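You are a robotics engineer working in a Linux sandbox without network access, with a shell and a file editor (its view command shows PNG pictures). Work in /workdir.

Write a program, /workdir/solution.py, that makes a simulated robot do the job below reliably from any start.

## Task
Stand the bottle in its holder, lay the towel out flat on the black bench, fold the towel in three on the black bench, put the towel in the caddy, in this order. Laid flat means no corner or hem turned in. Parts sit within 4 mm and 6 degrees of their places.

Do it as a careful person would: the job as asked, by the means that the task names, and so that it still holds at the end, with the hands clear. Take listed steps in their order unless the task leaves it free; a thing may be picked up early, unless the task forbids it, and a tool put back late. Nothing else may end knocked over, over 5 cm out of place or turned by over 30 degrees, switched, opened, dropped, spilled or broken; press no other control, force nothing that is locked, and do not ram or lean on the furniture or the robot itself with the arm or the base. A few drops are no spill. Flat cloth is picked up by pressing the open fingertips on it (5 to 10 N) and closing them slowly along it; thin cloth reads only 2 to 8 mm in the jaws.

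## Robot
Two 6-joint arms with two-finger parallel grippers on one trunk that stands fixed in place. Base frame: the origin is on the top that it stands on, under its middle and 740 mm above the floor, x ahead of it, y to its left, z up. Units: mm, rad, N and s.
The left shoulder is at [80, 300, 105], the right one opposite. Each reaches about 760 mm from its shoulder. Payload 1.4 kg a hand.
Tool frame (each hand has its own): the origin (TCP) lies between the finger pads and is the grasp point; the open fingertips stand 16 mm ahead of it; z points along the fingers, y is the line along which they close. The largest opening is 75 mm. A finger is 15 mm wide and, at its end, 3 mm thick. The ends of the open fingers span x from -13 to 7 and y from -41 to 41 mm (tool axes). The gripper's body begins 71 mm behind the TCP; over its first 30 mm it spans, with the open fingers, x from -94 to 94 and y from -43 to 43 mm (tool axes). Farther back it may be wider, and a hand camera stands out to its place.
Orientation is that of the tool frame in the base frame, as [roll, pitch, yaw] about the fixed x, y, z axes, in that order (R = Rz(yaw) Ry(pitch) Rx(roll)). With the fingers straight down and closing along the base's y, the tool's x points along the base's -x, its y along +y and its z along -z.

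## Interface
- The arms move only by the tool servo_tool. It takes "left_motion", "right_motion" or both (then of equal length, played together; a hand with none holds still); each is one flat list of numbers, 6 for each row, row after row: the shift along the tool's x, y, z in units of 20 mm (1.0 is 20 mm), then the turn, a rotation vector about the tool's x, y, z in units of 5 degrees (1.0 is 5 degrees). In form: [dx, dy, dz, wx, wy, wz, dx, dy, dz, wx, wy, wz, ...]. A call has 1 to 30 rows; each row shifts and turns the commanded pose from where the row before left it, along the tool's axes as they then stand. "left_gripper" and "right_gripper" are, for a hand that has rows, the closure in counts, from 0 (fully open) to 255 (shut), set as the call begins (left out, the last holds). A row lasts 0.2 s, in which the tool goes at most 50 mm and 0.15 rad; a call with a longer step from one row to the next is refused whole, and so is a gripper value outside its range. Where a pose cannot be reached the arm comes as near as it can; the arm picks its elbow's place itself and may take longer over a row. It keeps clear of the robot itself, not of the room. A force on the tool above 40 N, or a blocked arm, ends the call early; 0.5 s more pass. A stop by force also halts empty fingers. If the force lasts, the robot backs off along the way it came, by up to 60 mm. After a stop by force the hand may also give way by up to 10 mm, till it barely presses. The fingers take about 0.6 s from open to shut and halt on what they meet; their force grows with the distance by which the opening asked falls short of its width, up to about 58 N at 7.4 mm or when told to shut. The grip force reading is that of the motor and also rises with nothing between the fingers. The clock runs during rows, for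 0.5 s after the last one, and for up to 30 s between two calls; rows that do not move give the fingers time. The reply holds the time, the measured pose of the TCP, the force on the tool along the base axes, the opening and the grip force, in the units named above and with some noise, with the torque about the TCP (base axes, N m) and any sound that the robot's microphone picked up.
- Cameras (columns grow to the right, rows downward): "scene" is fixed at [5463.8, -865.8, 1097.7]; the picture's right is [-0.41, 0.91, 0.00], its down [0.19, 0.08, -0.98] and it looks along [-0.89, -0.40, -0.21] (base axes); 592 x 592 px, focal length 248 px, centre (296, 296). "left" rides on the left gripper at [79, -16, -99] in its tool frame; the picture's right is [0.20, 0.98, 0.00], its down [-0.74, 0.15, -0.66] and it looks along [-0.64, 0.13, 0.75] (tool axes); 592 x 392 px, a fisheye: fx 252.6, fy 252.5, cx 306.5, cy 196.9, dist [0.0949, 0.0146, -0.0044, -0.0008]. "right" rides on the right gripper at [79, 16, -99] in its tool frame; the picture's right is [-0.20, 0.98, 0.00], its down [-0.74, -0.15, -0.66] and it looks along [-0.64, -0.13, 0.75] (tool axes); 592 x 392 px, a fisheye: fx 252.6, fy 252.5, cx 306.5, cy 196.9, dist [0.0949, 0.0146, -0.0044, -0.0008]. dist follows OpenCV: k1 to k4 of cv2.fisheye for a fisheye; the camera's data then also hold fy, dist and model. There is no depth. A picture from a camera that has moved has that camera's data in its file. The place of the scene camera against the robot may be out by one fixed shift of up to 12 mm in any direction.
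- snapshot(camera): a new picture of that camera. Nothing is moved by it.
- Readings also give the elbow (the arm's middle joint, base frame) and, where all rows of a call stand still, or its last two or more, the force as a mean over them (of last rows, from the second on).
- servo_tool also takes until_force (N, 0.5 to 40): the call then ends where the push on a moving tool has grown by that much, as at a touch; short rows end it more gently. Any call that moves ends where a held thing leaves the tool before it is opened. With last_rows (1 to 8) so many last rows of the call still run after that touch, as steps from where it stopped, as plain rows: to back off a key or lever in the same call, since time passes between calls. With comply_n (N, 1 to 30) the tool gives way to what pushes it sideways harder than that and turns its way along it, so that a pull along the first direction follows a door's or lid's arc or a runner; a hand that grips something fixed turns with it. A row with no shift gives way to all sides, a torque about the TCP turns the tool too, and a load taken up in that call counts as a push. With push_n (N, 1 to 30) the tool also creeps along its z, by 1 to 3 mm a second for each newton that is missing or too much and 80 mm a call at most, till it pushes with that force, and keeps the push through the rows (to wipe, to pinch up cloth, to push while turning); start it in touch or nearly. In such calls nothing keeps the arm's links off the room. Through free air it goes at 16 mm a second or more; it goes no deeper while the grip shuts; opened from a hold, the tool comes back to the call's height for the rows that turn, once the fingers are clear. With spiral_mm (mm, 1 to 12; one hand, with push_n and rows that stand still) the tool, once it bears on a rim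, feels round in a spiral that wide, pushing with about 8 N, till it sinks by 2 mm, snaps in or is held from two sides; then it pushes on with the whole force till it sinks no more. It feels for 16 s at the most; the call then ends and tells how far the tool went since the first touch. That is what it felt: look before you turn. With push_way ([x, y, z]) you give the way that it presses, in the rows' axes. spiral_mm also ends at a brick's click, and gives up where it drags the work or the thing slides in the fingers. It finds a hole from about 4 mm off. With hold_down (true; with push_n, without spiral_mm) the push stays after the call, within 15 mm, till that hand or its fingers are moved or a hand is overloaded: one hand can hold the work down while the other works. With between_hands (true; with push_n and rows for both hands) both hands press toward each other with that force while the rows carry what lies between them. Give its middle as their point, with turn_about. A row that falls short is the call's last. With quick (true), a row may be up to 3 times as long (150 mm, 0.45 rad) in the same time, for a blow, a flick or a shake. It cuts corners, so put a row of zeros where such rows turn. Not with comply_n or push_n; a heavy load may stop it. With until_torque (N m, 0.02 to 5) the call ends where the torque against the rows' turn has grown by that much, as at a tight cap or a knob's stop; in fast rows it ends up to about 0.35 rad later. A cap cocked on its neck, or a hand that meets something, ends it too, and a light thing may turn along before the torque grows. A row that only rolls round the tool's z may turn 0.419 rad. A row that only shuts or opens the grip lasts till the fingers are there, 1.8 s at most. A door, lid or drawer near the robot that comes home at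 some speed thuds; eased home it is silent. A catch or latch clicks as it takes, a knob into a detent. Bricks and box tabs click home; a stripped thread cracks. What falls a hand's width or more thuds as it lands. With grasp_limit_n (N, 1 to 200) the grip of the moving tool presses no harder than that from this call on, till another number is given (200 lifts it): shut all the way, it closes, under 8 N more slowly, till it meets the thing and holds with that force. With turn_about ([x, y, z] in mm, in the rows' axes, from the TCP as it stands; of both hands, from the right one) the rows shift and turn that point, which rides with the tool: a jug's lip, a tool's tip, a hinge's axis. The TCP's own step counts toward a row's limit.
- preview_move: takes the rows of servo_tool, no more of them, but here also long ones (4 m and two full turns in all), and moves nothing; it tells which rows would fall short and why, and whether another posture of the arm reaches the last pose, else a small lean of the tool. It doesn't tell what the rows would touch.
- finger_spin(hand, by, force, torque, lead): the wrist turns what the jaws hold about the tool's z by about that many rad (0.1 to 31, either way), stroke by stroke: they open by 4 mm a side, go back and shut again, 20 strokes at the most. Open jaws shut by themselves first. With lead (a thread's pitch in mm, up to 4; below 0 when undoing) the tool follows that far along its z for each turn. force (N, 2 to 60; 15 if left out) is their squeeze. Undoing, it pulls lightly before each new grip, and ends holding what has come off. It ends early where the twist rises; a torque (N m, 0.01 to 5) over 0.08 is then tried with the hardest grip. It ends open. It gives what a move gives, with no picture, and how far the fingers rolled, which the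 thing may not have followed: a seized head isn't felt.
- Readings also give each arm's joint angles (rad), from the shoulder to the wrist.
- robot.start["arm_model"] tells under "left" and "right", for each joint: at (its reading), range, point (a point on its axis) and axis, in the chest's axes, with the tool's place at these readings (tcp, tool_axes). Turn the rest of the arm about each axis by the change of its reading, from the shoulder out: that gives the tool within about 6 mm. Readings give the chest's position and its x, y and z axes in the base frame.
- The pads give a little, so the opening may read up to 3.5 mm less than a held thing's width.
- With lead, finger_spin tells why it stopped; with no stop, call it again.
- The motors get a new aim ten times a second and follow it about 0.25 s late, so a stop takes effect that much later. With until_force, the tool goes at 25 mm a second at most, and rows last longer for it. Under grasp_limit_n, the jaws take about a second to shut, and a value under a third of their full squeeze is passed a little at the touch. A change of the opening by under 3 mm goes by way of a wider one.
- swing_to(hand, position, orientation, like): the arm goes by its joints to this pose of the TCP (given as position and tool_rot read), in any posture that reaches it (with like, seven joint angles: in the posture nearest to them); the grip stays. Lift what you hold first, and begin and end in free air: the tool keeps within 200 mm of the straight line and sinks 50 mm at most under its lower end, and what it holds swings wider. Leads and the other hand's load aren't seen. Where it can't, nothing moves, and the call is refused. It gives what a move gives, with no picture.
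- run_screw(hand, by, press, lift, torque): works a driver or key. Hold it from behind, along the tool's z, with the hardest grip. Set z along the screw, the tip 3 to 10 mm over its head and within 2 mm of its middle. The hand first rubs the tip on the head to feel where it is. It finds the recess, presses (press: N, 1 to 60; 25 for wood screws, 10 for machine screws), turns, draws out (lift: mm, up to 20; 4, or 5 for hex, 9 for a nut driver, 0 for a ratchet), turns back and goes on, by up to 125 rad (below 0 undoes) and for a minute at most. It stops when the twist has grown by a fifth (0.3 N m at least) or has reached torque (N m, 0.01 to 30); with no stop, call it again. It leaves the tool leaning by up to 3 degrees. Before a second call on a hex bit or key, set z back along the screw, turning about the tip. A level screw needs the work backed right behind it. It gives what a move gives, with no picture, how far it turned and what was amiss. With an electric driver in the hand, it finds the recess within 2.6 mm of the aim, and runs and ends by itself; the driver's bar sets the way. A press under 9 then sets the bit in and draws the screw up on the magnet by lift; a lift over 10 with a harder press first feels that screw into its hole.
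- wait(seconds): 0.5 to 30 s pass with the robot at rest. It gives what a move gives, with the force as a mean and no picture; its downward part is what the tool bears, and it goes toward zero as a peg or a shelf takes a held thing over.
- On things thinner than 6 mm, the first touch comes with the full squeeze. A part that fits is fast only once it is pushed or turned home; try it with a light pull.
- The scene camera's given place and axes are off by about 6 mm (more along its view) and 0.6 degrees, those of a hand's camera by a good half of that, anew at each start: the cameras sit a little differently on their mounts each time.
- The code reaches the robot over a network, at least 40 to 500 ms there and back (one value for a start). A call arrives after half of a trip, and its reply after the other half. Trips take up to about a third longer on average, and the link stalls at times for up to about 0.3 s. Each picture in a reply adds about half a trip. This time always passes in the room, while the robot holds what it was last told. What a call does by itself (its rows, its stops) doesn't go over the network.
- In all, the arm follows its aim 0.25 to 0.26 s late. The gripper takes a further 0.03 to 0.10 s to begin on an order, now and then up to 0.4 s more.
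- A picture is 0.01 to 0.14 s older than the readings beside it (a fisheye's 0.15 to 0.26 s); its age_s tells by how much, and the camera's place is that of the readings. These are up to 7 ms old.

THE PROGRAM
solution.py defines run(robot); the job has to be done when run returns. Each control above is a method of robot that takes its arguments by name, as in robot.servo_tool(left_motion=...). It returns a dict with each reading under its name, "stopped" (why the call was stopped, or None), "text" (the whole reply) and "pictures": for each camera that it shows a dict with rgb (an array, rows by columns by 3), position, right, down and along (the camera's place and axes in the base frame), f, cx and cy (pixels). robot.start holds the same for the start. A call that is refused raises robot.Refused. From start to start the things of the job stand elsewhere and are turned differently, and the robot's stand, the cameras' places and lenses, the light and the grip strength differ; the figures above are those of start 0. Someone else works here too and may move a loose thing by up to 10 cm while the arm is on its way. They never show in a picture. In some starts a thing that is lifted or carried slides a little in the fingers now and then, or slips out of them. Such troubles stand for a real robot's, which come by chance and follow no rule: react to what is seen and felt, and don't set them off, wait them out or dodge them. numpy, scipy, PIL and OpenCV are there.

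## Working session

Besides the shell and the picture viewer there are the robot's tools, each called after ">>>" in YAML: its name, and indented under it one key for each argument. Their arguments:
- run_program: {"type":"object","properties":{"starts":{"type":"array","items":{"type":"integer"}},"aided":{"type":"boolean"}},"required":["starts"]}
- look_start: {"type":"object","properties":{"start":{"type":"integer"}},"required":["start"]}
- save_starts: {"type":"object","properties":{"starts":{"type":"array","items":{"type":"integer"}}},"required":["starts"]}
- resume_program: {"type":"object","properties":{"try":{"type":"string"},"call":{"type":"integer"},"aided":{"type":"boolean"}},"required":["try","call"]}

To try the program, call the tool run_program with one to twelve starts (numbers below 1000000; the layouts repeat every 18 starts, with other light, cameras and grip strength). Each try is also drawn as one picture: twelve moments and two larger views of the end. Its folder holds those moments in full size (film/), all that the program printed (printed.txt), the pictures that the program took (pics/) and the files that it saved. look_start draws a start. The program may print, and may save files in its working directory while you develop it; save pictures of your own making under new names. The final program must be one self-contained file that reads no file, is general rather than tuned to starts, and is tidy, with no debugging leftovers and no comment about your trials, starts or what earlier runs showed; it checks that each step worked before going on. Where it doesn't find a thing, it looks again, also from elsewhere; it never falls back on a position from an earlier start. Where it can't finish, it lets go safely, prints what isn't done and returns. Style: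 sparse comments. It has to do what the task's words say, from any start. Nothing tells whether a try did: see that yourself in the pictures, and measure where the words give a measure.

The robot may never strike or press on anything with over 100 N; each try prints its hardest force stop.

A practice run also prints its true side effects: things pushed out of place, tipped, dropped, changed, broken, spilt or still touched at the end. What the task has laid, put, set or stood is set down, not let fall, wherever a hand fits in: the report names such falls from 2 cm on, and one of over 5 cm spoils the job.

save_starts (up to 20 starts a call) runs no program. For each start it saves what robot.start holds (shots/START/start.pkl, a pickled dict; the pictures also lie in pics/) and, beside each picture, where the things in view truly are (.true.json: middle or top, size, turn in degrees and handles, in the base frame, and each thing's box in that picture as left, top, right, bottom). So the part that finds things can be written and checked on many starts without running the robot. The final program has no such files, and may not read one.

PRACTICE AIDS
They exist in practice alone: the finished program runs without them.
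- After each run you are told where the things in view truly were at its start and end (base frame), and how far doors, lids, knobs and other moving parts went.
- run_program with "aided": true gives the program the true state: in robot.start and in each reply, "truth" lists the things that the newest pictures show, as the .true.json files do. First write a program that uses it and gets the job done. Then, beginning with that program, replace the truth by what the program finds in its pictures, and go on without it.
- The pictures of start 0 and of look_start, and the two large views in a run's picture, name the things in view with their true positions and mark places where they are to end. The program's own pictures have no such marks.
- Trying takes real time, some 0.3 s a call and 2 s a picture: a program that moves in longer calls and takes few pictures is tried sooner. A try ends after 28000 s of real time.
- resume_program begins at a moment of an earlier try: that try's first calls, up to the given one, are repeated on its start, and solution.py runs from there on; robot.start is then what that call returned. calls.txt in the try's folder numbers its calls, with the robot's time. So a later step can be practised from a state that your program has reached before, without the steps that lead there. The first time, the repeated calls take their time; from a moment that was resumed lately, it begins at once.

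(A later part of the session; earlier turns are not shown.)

```bash
cd /workdir/dev; cat p1_core.py
```

```text
from collections import namedtuple
from contextlib import suppress

import cv2
import numpy as np
from scipy.ndimage import gaussian_filter1d, maximum_filter1d

HANDS = ("left", "right")
SIDE = {"left": 1.0, "right": -1.0}
JOINTS = [0, 1, 3, 4, 5, 6]
DEG = np.pi / 180
UP = np.array([0.0, 0.0, 1.0])
TIP = np.array([0.0, 0.0, 16.0])
OPENING = 75.0
ROW = np.repeat([20.0, 5 * DEG], 3)


class Trouble(Exception):
    """A step cannot be done."""


# ---------------------------------------------------------------- geometry

def turn(vector):
    return cv2.Rodrigues(np.asarray(vector, float))[0]


def turn_of(matrix):
    return cv2.Rodrigues(matrix)[0].ravel()


def squared(matrix):
    u, _, vt = np.linalg.svd(np.asarray(matrix, float))
    return u @ vt


def norm(v):
    return np.linalg.norm(v, axis=-1)


def unit(v):
    return v / (norm(v)[..., None] + 1e-12)


def at(xy, z):
    return np.array([xy[0], xy[1], z], float)


def heading(v):
    return np.arctan2(v[1], v[0])


def way(angle):
    return np.array([np.cos(angle), np.sin(angle)])


def left_of(v):
    return np.array([-v[1], v[0]])


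def wrapped(angle, period=2 * np.pi):
    return (angle + period / 2) % period - period / 2


def facing(yaw, lean=0.0):
    """Fingers down and closing across the heading yaw; lean swings their tips toward it."""
    return turn([0, 0, yaw]) @ turn([0, -lean, 0]) @ np.diag([-1.0, 1.0, -1.0])


def tipped(R, toward, angle):
    """Tool axes with the fingertips swung toward a direction on the bench."""
    return turn(np.cross(at(unit(toward), 0), UP) * angle) @ R


class Arm:
    """Kinematics of one arm. A pose is (fingertip point, tool axes)."""

    SAG = np.array([0, 0.08, 0.32, 0.15, 0, 0]) * DEG
    # Balls round the open hand as (x, y, z, radius), from the fingertips in tool axes.
    BULK = np.array([(0, side * y, z, r) for side in (-1, 1)
                     for y, z, r in ((40, -5, 8), (48, -55, 20), (50, -100, 35))] + [(79, 0, -115, 30)])
    STIFFNESS = np.array([80, 80, 80, 10, 10, 10]) * 1000.0

    def __init__(self, start, hand):
        model, chest = start["arm_model"][hand], np.array(start["chest position"])
        self.zero = np.array(model["at"])[JOINTS]
        self.limits = np.array(model["range"])[JOINTS]
        self.limits[4] = 25 * DEG, 155 * DEG  # the wrist is singular at the ends of this joint's range
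        self.points = np.array(model["point"])[JOINTS] + chest
        self.axes = unit(np.array(model["axis"])[JOINTS])
        self.tool = squared(np.array(model["tool_axes"]).T)
        self.tip = np.array(model["tcp"]) + chest + self.tool @ TIP
        self.base = self.points[0, :2]
        picture = start["pictures"][hand]
        lens = squared(np.array([picture[k] for k in ("right", "down", "along")]).T)
        self.mount = self.tool.T @ (picture["position"] - self.tip), self.tool.T @ lens
        self.tint = np.ones(3, np.float32)  # gains that take the colour cast out of the camera
        self.errors = np.zeros(18)  # joint offsets; the camera's shift and turn; the base's shift and turn

    def chain(self, q, as_read=False):
        base = np.zeros(6) if as_read else self.errors[12:]
        R, points, axes = turn(base[3:]), [], []
        t = base[:3] + self.points[0] - R @ self.points[0]
        for point, axis, angle in zip(self.points, self.axes, q - self.zero):
            points.append(R @ point + t)
            axes.append(R @ axis)
            R = R @ turn(axis * angle)
            t = points[-1] - R @ point
        return R @ self.tip + t, R @ self.tool, np.array(points), np.array(axes)

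    def pose(self, q):
        return self.chain(q)[:2]

    def reported(self, read):
        """The TCP and tool axes that the robot reports at these joint readings."""
        tip, R = self.chain(read, as_read=True)[:2]
        return tip - R @ TIP, R

    def camera(self, q):
        tip, R = self.pose(q)
        return tip + R @ (self.mount[0] + self.errors[6:9]), R @ turn(self.errors[9:12]) @ self.mount[1]

    def error(self, q):
        """True joint angles less the read ones: offsets, and sag under the arm's weight."""
        _, R, P, A = self.chain(q)
        centres = np.vstack([(P[1:4] + P[2:5]) / 2, P[5], P[5] + R @ [10, 0, 40]])
        weights = np.triu(np.ones((6, 5)), -1) * [12.8, 9.8, 3.9, 3.9, 6.9]
        levers = (weights @ centres - weights.sum(1)[:, None] * P) / 1000
        return self.errors[:6] + self.SAG * (levers[:, 0] * A[:, 1] - levers[:, 1] * A[:, 0])

    def pushing(self, q, force):
        """The aim for the soft joints that makes the fingertips push with this force at q."""
        tip, _, P, A = self.chain(q)
        return q + np.cross(A, tip - P) @ force / self.STIFFNESS

    def balls(self, q):
        """Centres and radii of balls round the hand, the wrist and the forearm."""
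        tip, R, P, A = self.chain(q)
        motor = P[4] + 28 * A[4] * np.sign(A[4] @ (P[4] - P[5]))
        centres = np.vstack([tip + self.BULK[:, :3] @ R.T, np.linspace(P[2], P[3], 6), P[4:], motor])
        return centres, np.r_[self.BULK[:, 3], np.full(9, 40)]

    def mast_gap(self, q):
        """Room left to the mast: a thick foot, then a pole that leans back."""
        centres, radii = self.balls(q)
        above = np.maximum(0, centres[:, 2] - radii - 105)
        mast = np.interp(above, [0, 20], [50, 30])
        return (np.hypot(centres[:, 0] + 0.3 * above, centres[:, 1]) - radii - mast).min()

    def solve(self, pose, seed=None, margin=0.04):
        """True joint angles for a pose, or None."""
        if seed is None:
            bearing = heading(pose[0][:2] - self.base) * self.axes[0, 2]
            seed = np.r_[bearing, 0.4, 1.6, 0.9, 1.57, 0]
        q = np.array(seed, float)
        low, high = (self.limits + self.error(q)[:, None] + [margin, -margin]).T
        for _ in range(40):
            tip, R, P, A = self.chain(q)
            miss = np.r_[pose[0] - tip, 200 * turn_of(pose[1] @ R.T)]
            if norm(miss) < 0.1:
                return q
            J = np.vstack([np.cross(A, tip - P).T, 200 * A.T])
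            step = np.linalg.solve(J.T @ J + 30 * np.eye(6), J.T @ miss)
            q, last = np.clip(q + step / max(1, abs(step).max() / 0.5), low, high), q
            if norm(q - last) < 1e-4:
                break
        return None


# ---------------------------------------------------------------- pictures

class View:
    """One picture of a hand's fisheye camera, placed by the calibrated arm."""

    # The fingers and the body in the left camera, with a margin, as (shut, open); mirrored for the right one.
    GRIPPER = np.array([[[(304, 143), (320, 150), (315, 325), (180, 320), (205, 265), (226, 242)],
                         [(236, 132), (252, 140), (226, 325), (140, 345), (104, 268), (120, 238)]],
                        [[(298, 160), (314, 145), (330, 156), (392, 262), (412, 325), (295, 325)],
                         [(356, 175), (376, 158), (392, 168), (470, 262), (492, 322), (343, 330)]],
                        [[(172, 312), (295, 305), (312, 292), (440, 325), (440, 400), (175, 400)],
                         [(140, 335), (295, 312), (312, 290), (492, 310), (448, 400), (175, 400)]]]) - [306.5, 196.9]

    def __init__(self, picture, hand, arm, read, width):
        self.raw, self.hand, self.arm, self.read = np.asarray(picture["rgb"]), hand, arm, read
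        self.focal = np.array([picture["f"], picture["fy"]])
        self.centre = np.array([picture["cx"], picture["cy"]])
        self.dist = picture["dist"]
        self.play = np.zeros(6)
        free = np.zeros(self.raw.shape[:2], np.uint8)
        cv2.circle(free, tuple(int(c) for c in self.centre), int(1.21 * self.focal[0]), 1, -1)
        self.lens = free > 0
        for shut, wide in self.GRIPPER * [SIDE[hand], 1] * self.focal / 252.6 + self.centre:
            cv2.fillPoly(free, [(shut + (wide - shut) * width / OPENING).astype(np.int32)], 0)
        self.free = free > 0
        self.place()

    @property
    def rgb(self):
        return self.raw * self.arm.tint

    def place(self):
        self.q = self.read + self.arm.error(self.read) + self.play
        self.eye, self.axes = self.arm.camera(self.q)

    def bent(self, angle):
        k, a = self.dist, np.minimum(angle, 1.5) ** 2
        return angle * (1 + a * (k[0] + a * (k[1] + a * (k[2] + a * k[3]))))

    def pixel(self, points):
        local = (np.asarray(points, float) - self.eye) @ self.axes
        angle = np.arctan2(norm(local[..., :2]), local[..., 2])
        return self.centre + self.focal * unit(local[..., :2]) * self.bent(angle)[..., None]

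    def local_ray(self, pixels):
        m = (np.asarray(pixels, float) - self.centre) / self.focal
        table = np.linspace(0, 1.5, 600)
        angle = np.interp(norm(m), self.bent(table), table)[..., None]
        return np.concatenate([unit(m) * np.sin(angle), np.cos(angle)], -1)

    def ray(self, pixels):
        return self.local_ray(pixels) @ self.axes.T

    def ground(self, pixels, z=0.0):
        ray = self.ray(pixels)
        return self.eye + ray * ((z - self.eye[2]) / np.minimum(ray[..., 2:], -1e-3))

    def sample(self, image, points):
        uv = self.pixel(points).astype(np.float32)
        flat = uv.reshape(-1, uv.shape[-2], 2)
        out = cv2.remap(np.asarray(image, np.float32), flat, None, cv2.INTER_LINEAR)
        return out.reshape(uv.shape[:-1] + image.shape[2:])


def grid(x0, x1, y0, y1, step, z=0.0):
    X, Y = np.meshgrid(np.arange(x0, x1, step), np.arange(y0, y1, step), indexing="ij")
    return np.stack([X, Y, np.full(X.shape, z)], -1).astype(float)


def blur(image, sigma):
    return cv2.GaussianBlur(np.asarray(image, np.float32), (0, 0), sigma)


def disc(radius):
    return cv2.getStructuringElement(cv2.MORPH_ELLIPSE, (2 * radius + 1, 2 * radius + 1))


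def shrunk(mask, radius):
    return cv2.erode(mask.astype(np.uint8), disc(radius)) > 0


def grown(mask, radius):
    return cv2.dilate(mask.astype(np.uint8), disc(radius)) > 0


# ---------------------------------------------------------------- self-calibration

GRAIN = grid(-160, 680, -760, 760, 2.0)


def bench_grain(view):
    """The bench's faint mottling seen from above, and where it shows."""
    smooth = blur(view.rgb, 1.2) + 4
    level = np.log(smooth.mean(2))
    slope = np.hypot(*np.gradient(level))
    plain = view.free & (smooth.max(2) < 1.42 * smooth.min(2)) & (smooth.mean(2) < 160) & (slope < 0.022)
    near = norm(GRAIN - view.eye) ** 2 < 1000 * view.eye[2]
    mask = ((view.sample(shrunk(plain, 2), GRAIN) > 0.99) & near).astype(np.float32)
    level = view.sample(np.log(view.rgb.mean(2) + 4), GRAIN) * mask
    grain = blur(level, 1) / (blur(mask, 1) + 1e-4) - blur(level, 5) / (blur(mask, 5) + 1e-4)
    grain = np.clip(grain, -0.04, 0.04) * mask
    return grain / (np.sqrt(blur(grain ** 2, 8) / (blur(mask, 8) + 1e-3)) + 0.002), mask


def match_grain(first, second, reach, half=20):
    """Pairs of bench points at which two views show the same patch."""
    (a, mask_a), (b, mask_b) = first, second
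    shared = cv2.blur(mask_a * mask_b, (2 * half, 2 * half))
    edge, pairs = half + reach, []
    for x in range(edge, a.shape[0] - edge, half):
        for y in range(edge, a.shape[1] - edge, half):
            if shared[x, y] < 0.6:
                continue
            fit = cv2.matchTemplate(b[x - edge:x + edge, y - edge:y + edge],
                                    a[x - half:x + half, y - half:y + half], cv2.TM_CCORR_NORMED)
            _, peak, _, (j, i) = cv2.minMaxLoc(fit)
            if peak > 0.5 and 0 < i < 2 * reach and 0 < j < 2 * reach:
                sides = np.array([[fit[i - 1, j], fit[i + 1, j]], [fit[i, j - 1], fit[i, j + 1]]])
                fine = (sides[:, 1] - sides[:, 0]) / (4 * peak - 2 * sides.sum(1) + 1e-9)
                pairs.append((GRAIN[x, y], GRAIN[x, y] + at(2 * (fine + [i - reach, j - reach]), 0)))
    return np.array(pairs).reshape(-1, 2, 3)


def cross_matrix(vectors):
    return np.cross(np.eye(3), vectors[..., None, :])


class Calibration:
    """Fits the arms' errors so that all views agree on the bench's mottling."""

    SPREAD = np.repeat([1.5 * DEG, 3.0, 0.4 * DEG, 4.0, 0.5 * DEG], [6, 3, 3, 3, 3])
    PLAY = 0.15 * DEG

    def __init__(self, views):
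        self.views, self.values = list(views), np.zeros(36 + 6 * len(views))
        for reach in (36, 12, 4):
            self.grains, self.links = [], []
            for i in range(len(views)):
                self.link(i, reach)
            self.agreed = self.adjust(reach, 12)

    def link(self, i, reach):
        a = self.views[i]
        self.grains.append(bench_grain(a))
        for j, b in enumerate(self.views[:i]):
            pairs = match_grain(self.grains[i], self.grains[j], reach)
            if len(pairs) >= 3:
                self.links.append((i, j, unit(pairs[:, 0] - a.eye) @ a.axes, unit(pairs[:, 1] - b.eye) @ b.axes))

    def motion(self, i):
        """Which values move the camera of view i, and how."""
        view = self.views[i]
        _, R, P, A = view.arm.chain(view.q)
        joints = np.vstack([np.cross(A, view.eye - P).T, A.T])
        base = np.eye(6)
        base[:3, 3:] = -cross_matrix(view.eye - P[0])
        index = np.r_[18 * HANDS.index(view.hand) + np.arange(18), 36 + 6 * i + np.arange(6)]
        return index, np.hstack([joints, np.kron(np.eye(2), R), base, joints])

    def adjust(self, reach, rounds):
        spread = np.r_[self.SPREAD, self.SPREAD, np.full(len(self.values) - 36, self.PLAY)]
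        for k in range(rounds):
            motions = [self.motion(i) for i in range(len(self.views))]
            H, slope, agreed = np.diag(spread ** -2.0), self.values / spread ** 2, 0
            tolerance = max(0.7, reach * 0.5 * 0.65 ** k) / 250
            for i, j, rays_a, rays_b in self.links:
                a, b = self.views[i], self.views[j]
                rays = rays_a @ a.axes.T
                drops = -rays * (a.eye[2] / rays[:, 2:])
                slide = np.eye(3) - (rays / rays[:, 2:])[:, :, None] * UP
                seen = a.eye + drops - b.eye
                along = unit(seen)
                across = (np.eye(3) - along[:, :, None] * along[:, None]) / norm(seen)[:, None, None]
                by_a = across @ np.concatenate([slide, -slide @ cross_matrix(drops)], 2)
                by_b = np.concatenate([-across, cross_matrix(along)], 2)
                J = np.hstack([by_a.reshape(-1, 6) @ motions[i][1], by_b.reshape(-1, 6) @ motions[j][1]])
                index = np.r_[motions[i][0], motions[j][0]]
                miss = along - rays_b @ b.axes.T
                weight = np.repeat((tolerance / (tolerance ** 2 + norm(miss) ** 2)) ** 2, 3)
                np.add.at(H, np.ix_(index, index), J.T @ (J * weight[:, None]))
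                np.add.at(slope, index, J.T @ (weight * miss.ravel()))
                agreed += np.sum(norm(miss) < 1 / 250)
            self.values = self.values - np.linalg.solve(H, slope)
            for view, (index, _) in zip(self.views, motions):
                view.arm.errors, view.play = np.split(self.values[index], [18])
                view.place()
        return agreed


# ---------------------------------------------------------------- motion

def between(a, b, t):
    return a[0] + (b[0] - a[0]) * t, turn(turn_of(b[1] @ a[1].T) * t) @ a[1]


def steps_for(a, b, pace):
    shift = (b[0] - b[1] @ TIP) - (a[0] - a[1] @ TIP)
    return max(norm(shift) / pace, norm(b[0] - a[0]) / pace, norm(turn_of(b[1] @ a[1].T)) / 0.13)


class Rig:
    """Both arms, moved and read in calibrated coordinates."""

    def __init__(self, robot):
        self.robot, self.now = robot, robot.start
        self.arms = {hand: Arm(robot.start, hand) for hand in HANDS}
        self.sent = {hand: self.read(hand) for hand in HANDS}  # joint readings last asked for
        self.adrift = set(HANDS)  # hands whose commanded pose is only roughly known
        self.laden = set()  # hands that have pinched the towel
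        self.calibration = None

    def read(self, hand):
        return np.array(self.now[hand + "_joint angles"])[JOINTS]

    def joints(self, hand):
        return self.read(hand) + self.arms[hand].error(self.read(hand))

    def aim(self, hand):
        return self.sent[hand] + self.arms[hand].error(self.sent[hand])

    def pose(self, hand):
        return self.arms[hand].pose(self.joints(hand))

    def width(self, hand):
        return self.now[hand + "_gripper_width"]

    def look(self, hand):
        picture = self.robot.snapshot(camera=hand)["pictures"][hand]
        return View(picture, hand, self.arms[hand], self.read(hand), self.width(hand))

    def send(self, rows, widths=None, **options):
        """Play rows of (shift in mm, turn in rad); tells why they stopped, if they did."""
        count = max([len(r) for r in rows.values()] + [1])
        hands = set(rows) | set(widths or ())
        for first in range(0, count, 30):
            call = dict(options)
            for hand in hands:
                block = np.zeros((min(30, count - first), 6))
                part = np.reshape(rows.get(hand, []), (-1, 6))[first:first + 30]
                block[:len(part)] = part / ROW
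                call[hand + "_motion"] = block.ravel().tolist()
                if widths and hand in widths:
                    call[hand + "_gripper"] = int(round(255 * np.clip(1 - widths[hand] / OPENING, 0, 1)))
            try:
                self.now = self.robot.servo_tool(**call)
            except self.robot.Refused as refusal:
                return f"refused: {refusal}"
            if self.now["stopped"] or "out of reach" in self.now["text"]:
                return self.now["stopped"] or "out of reach"
        return None

    def rows(self, hand, path):
        arm = self.arms[hand]
        poses = [arm.reported(read) for read in [self.sent[hand]] + [q - arm.error(q) for q in path]]
        return np.array([np.r_[Ra.T @ (b - a), turn_of(Ra.T @ Rb)] for (a, Ra), (b, Rb) in zip(poses, poses[1:])])

    def play(self, paths, widths=None, still=0, **options):
        """Follow lists of true joint angles."""
        rows = {}
        for hand, path in paths.items():
            rows[hand] = np.vstack([self.rows(hand, path), np.zeros((still, 6))])
            self.sent[hand] = path[-1] - self.arms[hand].error(path[-1])
        stopped = self.send(rows, widths, **options)
        if stopped:
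            self.sent.update({hand: self.read(hand) for hand in paths})
            self.adrift |= set(paths)
            raise Trouble(f"a move was stopped ({stopped})")

    def grip(self, widths, rows=4, **options):
        self.send({hand: np.zeros((rows, 6)) for hand in widths}, widths, **options)

    def arms_gap(self, left, right):
        (a, radii_a), (b, radii_b) = self.arms["left"].balls(left), self.arms["right"].balls(right)
        return (norm(a[:, None] - b) - radii_a[:, None] - radii_b).min()

    def clear(self, routes, slack=10):
        """Whether the hands can go through these poses, even if they miss the last ones by the slack."""
        rows, stations = {}, {}
        for hand, route in routes.items():
            point, R = route[-1]
            misses = [(point + at(way(k * 60 * DEG) * slack * [1, SIDE[hand]], 0), R) for k in range(6)]
            joints = [self.arms[hand].solve(pose, margin=0.01) for pose in route + misses]
            if any(q is None for q in joints):
                return False
            path = list(np.linspace(self.aim(hand), joints[0], 9)[1:]) + joints[1:]
            rows[hand + "_motion"] = (self.rows(hand, path) / ROW).ravel().tolist()
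            stations[hand] = joints[:len(route)]
        if len(routes) == 2 and min(map(self.arms_gap, stations["left"], stations["right"])) < 9:
            return False
        try:
            return "every row is in reach" in self.robot.preview_move(**rows)["text"]
        except self.robot.Refused:
            return False

    def jump(self, hand, read):
        """Go to these joint readings by a way that the robot picks itself."""
        tcp, R = self.arms[hand].reported(read)
        rpy = [np.arctan2(R[2, 1], R[2, 2]), -np.arcsin(R[2, 0]), np.arctan2(R[1, 0], R[0, 0])]
        try:
            self.now = self.robot.swing_to(hand=hand, position=tcp.tolist(), orientation=[float(a) for a in rpy],
                                           like=np.insert(read, 2, 0).tolist())
        except self.robot.Refused:
            return
        self.sent[hand] = read
        self.adrift.discard(hand)

    def astray(self, hand):
        """Whether the hand is farther from its aim than friction and load explain."""
        (a, Ra), (b, Rb) = map(self.arms[hand].reported, (self.read(hand), self.sent[hand]))
        return norm(a - b) > 18 or norm(turn_of(Ra.T @ Rb)) > 3 * DEG

    def anchor(self, hands):
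        """Rows are relative, so after a stop the commanded pose is set anew, in free air."""
        for hand in sorted(self.adrift & set(hands)):
            self.jump(hand, self.read(hand))

    def arcs(self, goals, pace=42):
        count = 1
        for hand, goal in goals.items():
            poses = [self.arms[hand].pose(q) for q in np.linspace(self.aim(hand), goal, 13)]
            count = max(count, int(12 * max(steps_for(a, b, pace) for a, b in zip(poses, poses[1:]))) + 1)
        return {hand: list(np.linspace(self.aim(hand), goal, count + 1)[1:]) for hand, goal in goals.items()}

    def swing(self, goals, widths=None, pace=42, still=0):
        """Go to true joint angles through free air, straight in joint space."""
        self.anchor(goals)
        if widths or any(abs(goal - self.aim(hand)).max() > 1e-3 for hand, goal in goals.items()):
            self.play(self.arcs(goals, pace), widths, still)
        for hand in filter(self.astray, goals):
            note("astray", hand, (self.read(hand) - self.sent[hand]) / DEG)
            self.jump(hand, self.sent[hand])

    def plan(self, routes, pace=30, starts=None):
        """Joint paths along straight lines through each hand's poses, or None if out of reach."""
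        starts = starts or {hand: self.aim(hand) for hand in routes}
        chains = {hand: [self.arms[hand].pose(starts[hand])] + list(route) for hand, route in routes.items()}
        paths = {hand: [starts[hand]] for hand in routes}
        for k in range(len(next(iter(routes.values())))):
            count = int(max(steps_for(c[k], c[k + 1], pace) for c in chains.values())) + 1
            for hand, chain in chains.items():
                for t in np.arange(1, count + 1) / count:
                    q = self.arms[hand].solve(between(chain[k], chain[k + 1], t), paths[hand][-1], 0.0)
                    if q is None:
                        return None
                    paths[hand].append(q)
        return {hand: path[1:] for hand, path in paths.items()}

    def lag(self, hand):
        """How far friction and load keep the joints behind their aim."""
        return np.clip(self.aim(hand) - self.joints(hand), -2 * DEG, 2 * DEG)

    def move(self, routes, pace=30, widths=None, still=0, exact=False, **options):
        """Follow straight lines; an exact move makes up for the present lag."""
        lags = {hand: self.lag(hand) * exact for hand in routes}
        paths = self.plan(routes, pace, {hand: self.aim(hand) - lags[hand] for hand in routes})
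        if paths is None:
            raise Trouble("a place is out of reach")
        self.play({hand: [q + lags[hand] for q in path] for hand, path in paths.items()}, widths, still, **options)

    def settle(self, poses, within=2.0):
        for _ in range(3):
            off = {hand: [pose] for hand, pose in poses.items() if norm(self.pose(hand)[0] - pose[0]) > within}
            if off:
                self.move(off, 15, still=1, exact=True)


# Postures, as joint angles of either arm.
OVER_MIDDLE = np.array([0.2, -0.2, 1.27, 1.43, 1.05, 1.62])
OVER_SIDE = np.array([-0.45, -0.15, 1.15, 1.43, 1.97, -1.95])
OVERVIEW = np.array([-0.35, -0.3, 1.35, 1.43, 1.1, 1.95])
ACROSS = np.array([0.01, -0.22, 1.72, 1.06, 1.08, -1.11])
PARKED = np.array([0.1, -0.1, 1.45, 1.25, 1.57, 0.0])
ASIDE = np.array([-0.6, -0.1, 1.45, 1.25, 1.57, 0.0])
TOUR = [OVER_MIDDLE, np.array([0.15, -0.03, 1.8, 1.3, 0.92, 1.42]), np.array([-0.25, -0.6, 2.03, 1.34, 0.94, -1.8]),
        np.array([1.2, -0.55, 2.06, 1.3, 2.0, -1.5]), OVER_SIDE]


def balance(rig):
    for hand, arm in rig.arms.items():
        bench = [view.sample(view.raw, GRAIN)[mask > 0][::20]
                 for view, (_, mask) in zip(rig.calibration.views, rig.calibration.grains) if view.hand == hand]
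        colours = np.vstack(bench) + 1
        arm.tint = np.median(colours.mean(1, keepdims=True) / colours, 0)


def survey(rig):
    """Look from several postures, calibrate, and return the views."""
    rig.swing({hand: PARKED for hand in HANDS})
    views = []
    for goals in list(zip(TOUR, TOUR[::-1])) + [(OVERVIEW, OVERVIEW)]:
        rig.swing(dict(zip(HANDS, goals)), still=8)
        views += [rig.look(hand) for hand in HANDS]
    rig.swing({hand: PARKED for hand in HANDS})
    rig.calibration = Calibration(views)
    if rig.calibration.agreed < 60:
        raise Trouble("the cameras could not be calibrated on the bench")
    balance(rig)
    return views
```

```bash
cd /workdir/dev; cat p6_fold.py p7_run.py
```

```text
# ---------------------------------------------------------------- folding and stowing

HANG_HEIGHT = 345.0
# The hand's way into the caddy, as (way ahead of the large bay's middle, height, tilt in degrees).
LAYING = [(197, HANG_HEIGHT, 52), (192, 292, 52), (160, 275, 52), (118, 268, 48), (62, 228, 42),
          (0, 165, 30), (-58, 100, 18), (-106, 45, 8), (-130, 16, 0)]
DEPTHS = [(280, 305), (180, 214), (85, 116)]  # of the towel when flat, folded once and folded twice


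def folded(towel, times):
    """The towel as a Sheet if it lies neatly, folded so many times; else None."""
    least, most = DEPTHS[times]
    depth = towel.area * TOWEL
    sheet = Sheet(towel, depth) if least < depth < most else None
    note("folded", times, round(depth), sheet and round(sheet.misfit, 1))
    return sheet if sheet and sheet.misfit < 12 else None


def seen_outline(view):
    close = Towel([view])
    return close.outline[~close.hidden] if close.found else np.zeros((0, 2))


class Flap:
    """A hem in both hands on its way over the towel, toward the two opposite corners."""

    def __init__(self, rig, corners, opposite, toward, tilt):
        self.rig, self.corners, self.opposite, self.toward, self.tilt = rig, corners, opposite, toward, tilt
        self.places = {hand: rig.pose(hand)[0][:2] for hand in HANDS}

    def inward(self, hand):
        return unit(self.opposite[other(hand)] - self.opposite[hand])

    def pose(self, hand, ahead, z, turned):
        corner = self.corners[hand]
        R = tipped(tipped(corner.axes, corner.along, 12 * DEG * turned), -self.toward, self.tilt * turned)
        return eased(self.rig.arms[hand], (at(self.places[hand] + self.toward * ahead, z), R))

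    def go(self, *steps, pace=20):
        """Go through steps of (way ahead of the hands' places, height, share of the hands' tilt)."""
        self.rig.move({hand: [self.pose(hand, *step) for step in steps] for hand in HANDS}, pace, still=1)

    def aim(self, short):
        """Set the hands' places this far short of the opposite corners, which the pinch may have drawn along."""
        check_hold(self.rig)
        for hand in HANDS:
            outline, sides = seen_outline(self.rig.look(hand)), [-self.toward * 150, self.inward(hand) * TOWEL]
            note("moved", hand, meeting(outline, meeting(outline, self.opposite[hand], sides, 45), sides) - self.opposite[hand]); tw(self.rig, 'aim')
            self.opposite[hand] = meeting(outline, meeting(outline, self.opposite[hand], sides, 45), sides)
        across = left_of(self.inward("left"))
        self.toward = across * np.sign(across @ self.toward)
        self.places = {hand: self.opposite[hand] + 16 * self.inward(hand) - short * self.toward for hand in HANDS}

    def excess(self, hand, depth):
        """By how much the towel is still deeper than this, on one hand's side."""
        offsets = seen_outline(self.rig.look(hand)) - self.opposite[hand] + self.toward * depth / 2
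        band = offsets[abs(offsets @ self.inward(hand) - 45) < 25] @ self.toward
        fold, edge = band[band < 0], band[band > 0]
        return np.median(edge) - np.median(fold) - depth if min(len(fold), len(edge)) > 15 else 0

    def draw_on(self, depth):
        """Draw the flap on till the fold, which rolls half as fast, leaves the towel this deep."""
        for most in (24, 12):
            more = {hand: np.clip(1.6 * self.excess(hand, depth), 0, most) for hand in HANDS}
            note("more", more)
            if max(more.values()) < 5:
                break
            self.places = {hand: place + self.toward * more[hand] for hand, place in self.places.items()}
            self.go((0, 24, 1))


def fold_over(rig, site, sheet, away):
    """Roll the near hem two thirds across the towel, or the far hem back onto the fold."""
    ends, opposite = ((0, 1), (3, 2))[::1 if away else -1]
    short, tilt, height = (152, 36, 14) if away else (39, 42, 20)
    corners = hem_grips(rig, [sheet.tip(k) for k in ends])
    if not corners:
        return slide(rig, sheet.towel, site.home + sheet.axes[0] * (TOWEL / 2 - sheet.half[0]), -sheet.yaw)
    take_hem(rig, corners, 30)
    toward = sheet.axes[0] * (1 if away else -1)
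    flap = Flap(rig, corners, dict(zip(HANDS, map(sheet.meeting, opposite))), toward, tilt * DEG)
    flap.go((-8, 22, 0), (-4, 42, 0), (42, 45, 0.2))
    flap.aim(short)
    flap.go((-35, 42, 0.65), (0, height + 14, 1))
    if away:
        flap.draw_on(207)
    flap.go((6, height, 1))
    tw(rig, 'over')
    release(rig, 16)
    flap.go((26, height + 3, 1), pace=12)
    lift_off(rig, HANDS, 90)


def fold(rig, site, times):
    """Bring the towel to so many folds, from one fewer."""
    for _ in range(4):
        sheet = folded(site.towel, times - 1)
        if not sheet:
            break
        try:
            note("ACT fold", times)
            fold_over(rig, site, sheet, times == 1)
        except Trouble as trouble:
            print("folding:", trouble)
            let_go(rig, site)
        if folded(see_towel(rig, site), times):
            return
    raise Trouble("the towel is not neatly folded")


def fold_in_three(rig, site):
    fold(rig, site, 1)
    fold(rig, site, 2)


def find_caddy(rig, site):
    """The caddy, found from the bottle that stands in it."""
    for view in look_round(rig, [OVER_SIDE], [site.main]):
        bottle = standing_bottle(view, FLOOR)
        if bottle is not None:
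            site.holder, caddy = bottle.foot[:2], Caddy(view, bottle.foot[:2])
            note("caddy", caddy.bay, round(heading(caddy.axes[0]) / DEG, 1), round(caddy.strength, 3))
            ends = np.array([[at(caddy.bay + x * caddy.axes[0], FLOOR) for x in (-170, 170)]])
            if caddy.strength > 0.04 and view.sample(view.free, ends).min() > 0.5:
                return caddy
    raise Trouble("the caddy is not to be seen")


def hanging(rig, hand, place, z, body, tilt=0):
    """The hand's pose on the end of a strip that runs from it toward body, turned outward if the wrist needs it."""
    arm = rig.arms[hand]
    for swerve in (0, 0.15, 0.3, 0.5, 1, 3):
        toward = unit(body + swerve * unit(place - arm.base))
        R = tipped(facing(heading(toward) + SIDE[hand] * np.pi / 2), toward, tilt * DEG)
        with suppress(Trouble):
            return eased(arm, (at(place, z), R), toward)
    raise Trouble("a place is out of reach")


def lift_strip(rig, hand, place, body, path, floor=0):
    """Pinch the folded towel at one end, through all layers, and lift it through (ahead, height, tilt)."""
    route = [hanging(rig, hand, place + body * ahead, z, body, tilt) for ahead, z, tilt in [(0, 30, 7)] + path]
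    pinch(rig, {hand: (place, hanging(rig, hand, place, 0, body, 7)[1])}, floor + 1)
    rig.move({hand: route}, 24, still=2)
    check_hold(rig)
    return route[-1]


def take_strip(rig, hand, strip):
    """Take the folded towel from the bench. Gives the hand's pose and the way that the strip ran."""
    body = -SIDE[hand] * strip.axes[1]
    place = strip.centre - body * (TOWEL / 2 - 12)
    hover(rig, {hand: (place, hanging(rig, hand, place, 0, body)[1])}, 80, 50)
    close = Towel([rig.look(hand)])
    if not close.found:
        raise Trouble("the towel is not where it was")
    along, across = ((close.outline - place) @ axis for axis in (body, left_of(body)))
    end, sides = along[(abs(across) < 25) & (along < 60)], across[(along > 5) & (along < 45)]
    note("end", len(end) and np.median(end), len(sides) and (sides.min(), sides.max()))
    if not (len(end) and len(sides)) or abs(np.median(end) + 12) > 12 or abs(sides.min() + sides.max()) > 24:
        raise Trouble("the towel is not where it was")
    place = place + body * (np.median(end) + 12) + left_of(body) * (sides.min() + sides.max()) / 2
    return lift_strip(rig, hand, place, body, [(35, 120, 20), (85, 240, 42), (115, HANG_HEIGHT, 52)]), body


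def take_back(rig, site, caddy, cloth):
    """Take a badly laid towel out of the caddy by its near end, and hang it over the bench."""
    hand, inside = site.main, cloth[(abs(cloth) < [165, 70]).all(1)]
    end = inside[inside[:, 0] < np.percentile(inside[:, 0], 0.5) + 24].mean(0) if len(inside) else np.zeros(2)
    if end[0] > -50:
        raise Trouble("the towel cannot be pinched in the caddy")
    place = caddy.bay + np.clip(end * [1, 1.25], [-132, -56], [0, 56]) @ caddy.axes
    hover(rig, {hand: (place, hanging(rig, hand, place, 0, caddy.axes[0])[1])}, 150, 50)
    back = (caddy.bay - place) @ caddy.axes[0]
    path = [(back + ahead, z + 15, tilt) for ahead, z, tilt in LAYING[5:2:-1]] + [(back + 197, HANG_HEIGHT, 52)]
    pose, body = lift_strip(rig, hand, place, caddy.axes[0], path, FLOOR), np.array([0, -SIDE[hand]])
    over_bench = hanging(rig, hand, site.home + [35, 0] - body * 20, HANG_HEIGHT, body, 52)
    rig.move({hand: circling(rig.arms[hand], pose, over_bench)}, 24, still=2)
    return over_bench, body


def see_tail(rig, site, body):
    """Look at the hanging strip with the other hand, and tell how far its lower end is to the left."""
    rig.swing({site.helper: ACROSS}, {site.helper: 0}, still=6)
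    tip = rig.pose(site.main)[0]
    view, plane = rig.look(site.helper), grid(-180, 181, 0, 170, 2.0)[..., :2]
    points = at(tip[:2] + body * 12, 0) + plane @ np.array([at(left_of(body), 0), UP])
    patches = blobs(redness(view.sample(view.rgb, points)) > 0.33, 300)
    if not patches:
        raise Trouble("the towel does not hang from the fingers")
    across, z = plane[tuple(max(patches, key=len).T[::-1])].T
    tail = across[z < z.min() + 70]
    note("tail", tail.min(), tail.max(), z.min(), tip)
    if np.ptp(tail) > 125 or not 240 < tip[2] - z.min() < 325:
        raise Trouble("the towel has come unfolded")
    return (tail.min() + tail.max()) / 2


def lay_in(rig, site, caddy, pose, skew):
    """Draw the hanging strip over the large bay's far wall, which takes out any twist, and lay it in."""
    hand, body = site.main, caddy.axes[0]
    route = [hanging(rig, hand, caddy.bay + body * ahead - left_of(body) * skew * min(1, z / 275), z, body, tilt)
             for ahead, z, tilt in LAYING]
    rig.swing({site.helper: ASIDE})
    rig.move({hand: circling(rig.arms[hand], pose, route[0])}, 24, still=5)
    check_hold(rig)
    tw(rig, 'hang')
    bottle = standing_bottle(rig.look(hand), FLOOR)
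    note("holder", bottle and bottle.foot, caddy.holder)
    if bottle is not None and norm(bottle.foot[:2] - caddy.holder) > 15:
        raise Trouble("the caddy is not where it was")
    rig.move({hand: route[1:2]}, 15, still=3, exact=True)
    note("aim", route[1][0], rig.pose(hand)[0]); tw(rig, 'aim')
    rig.move({hand: route[2:]}, 15, still=1)
    note("end", route[-1][0], rig.pose(hand)[0]); tw(rig, 'in')
    release(rig, 22)
    lift_off(rig, [hand], 130)


def cloth_at(caddy):
    """Points of the towel in and round the caddy's large bay, along and across it."""
    view = caddy.view
    red = np.vstack(blobs((redness(blur(view.rgb, 0.7)) > 0.36) & view.free, 200) + [np.zeros((0, 2))])
    points = (view.ground(red, FLOOR + 8)[:, :2] - caddy.bay) @ caddy.axes.T
    return points[(abs(points) < [260, 150]).all(1)]


def fills_bay(cloth):
    """Whether these points are those of a neat strip that lies within the bay's walls."""
    low, high = np.percentile(cloth, [0.2, 99.8], 0)
    box = cv2.minAreaRect(cloth.astype(np.float32))
    width, length = sorted(box[1])
    ragged = max(norm(cloth - corner).min() for corner in cv2.boxPoints(box))
    note("bay", low, high, round(length), round(width), round(ragged))
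    return (np.maximum(-low, high) < [176, 82]).all() and length > 270 and 70 < width < 135 and ragged < 30


def stow(rig, site):
    """Put the folded towel into the caddy. If it lies badly twice, it is brought back to the bench."""
    laid = 0
    for tries in range(6):
        caddy = find_caddy(rig, site)
        cloth = cloth_at(caddy)
        site.in_caddy = len(cloth) > 500
        tw(rig, 'look'); mark(rig, 'bay' if site.in_caddy else 'caddy')
        if site.in_caddy and fills_bay(cloth):
            return
        strip = not site.in_caddy and folded(see_towel(rig, site) if tries else site.towel, 2)
        if tries == 5 or not (site.in_caddy or strip):
            break
        try:
            note("ACT stow" if strip else "ACT back")
            pose, body = take_strip(rig, site.main, strip) if strip else take_back(rig, site, caddy, cloth)
            tw(rig, 'lifted')
            if laid == 2:
                raise Trouble("the towel has to be folded anew")
            lay_in(rig, site, caddy, pose, see_tail(rig, site, body))
            laid += 1
        except Trouble as trouble:
            print("stowing:", trouble)
            let_go(rig, site)
    raise Trouble("the towel does not lie folded in the caddy")


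# ---------------------------------------------------------------- the job

STEPS = [("stand the bottle in its holder", stand_bottle), ("lay the towel out flat", lay_flat),
         ("fold the towel in three", fold_in_three), ("put the towel in the caddy", stow)]
SETBACKS = 8


def do_job(rig, site=None, done=0):
    for _ in range(SETBACKS):
        try:
            site = site or Site(rig)
            for _, step in STEPS[done:]:
                step(rig, site)
                done += 1
            break
        except Exception as trouble:
            print(f"could not {STEPS[done][0]}: {trouble}")
            note(traceback.format_exc())
            let_go(rig, site)
            if done and not site.in_caddy:  # after a setback on the bench, the towel is laid out anew
                done = 1
    with suppress(Trouble):
        rig.swing(dict.fromkeys(HANDS, PARKED), dict.fromkeys(HANDS, OPENING))
    print("not done: " + ", ".join(name for name, _ in STEPS[done:]) if STEPS[done:] else "all done")
```

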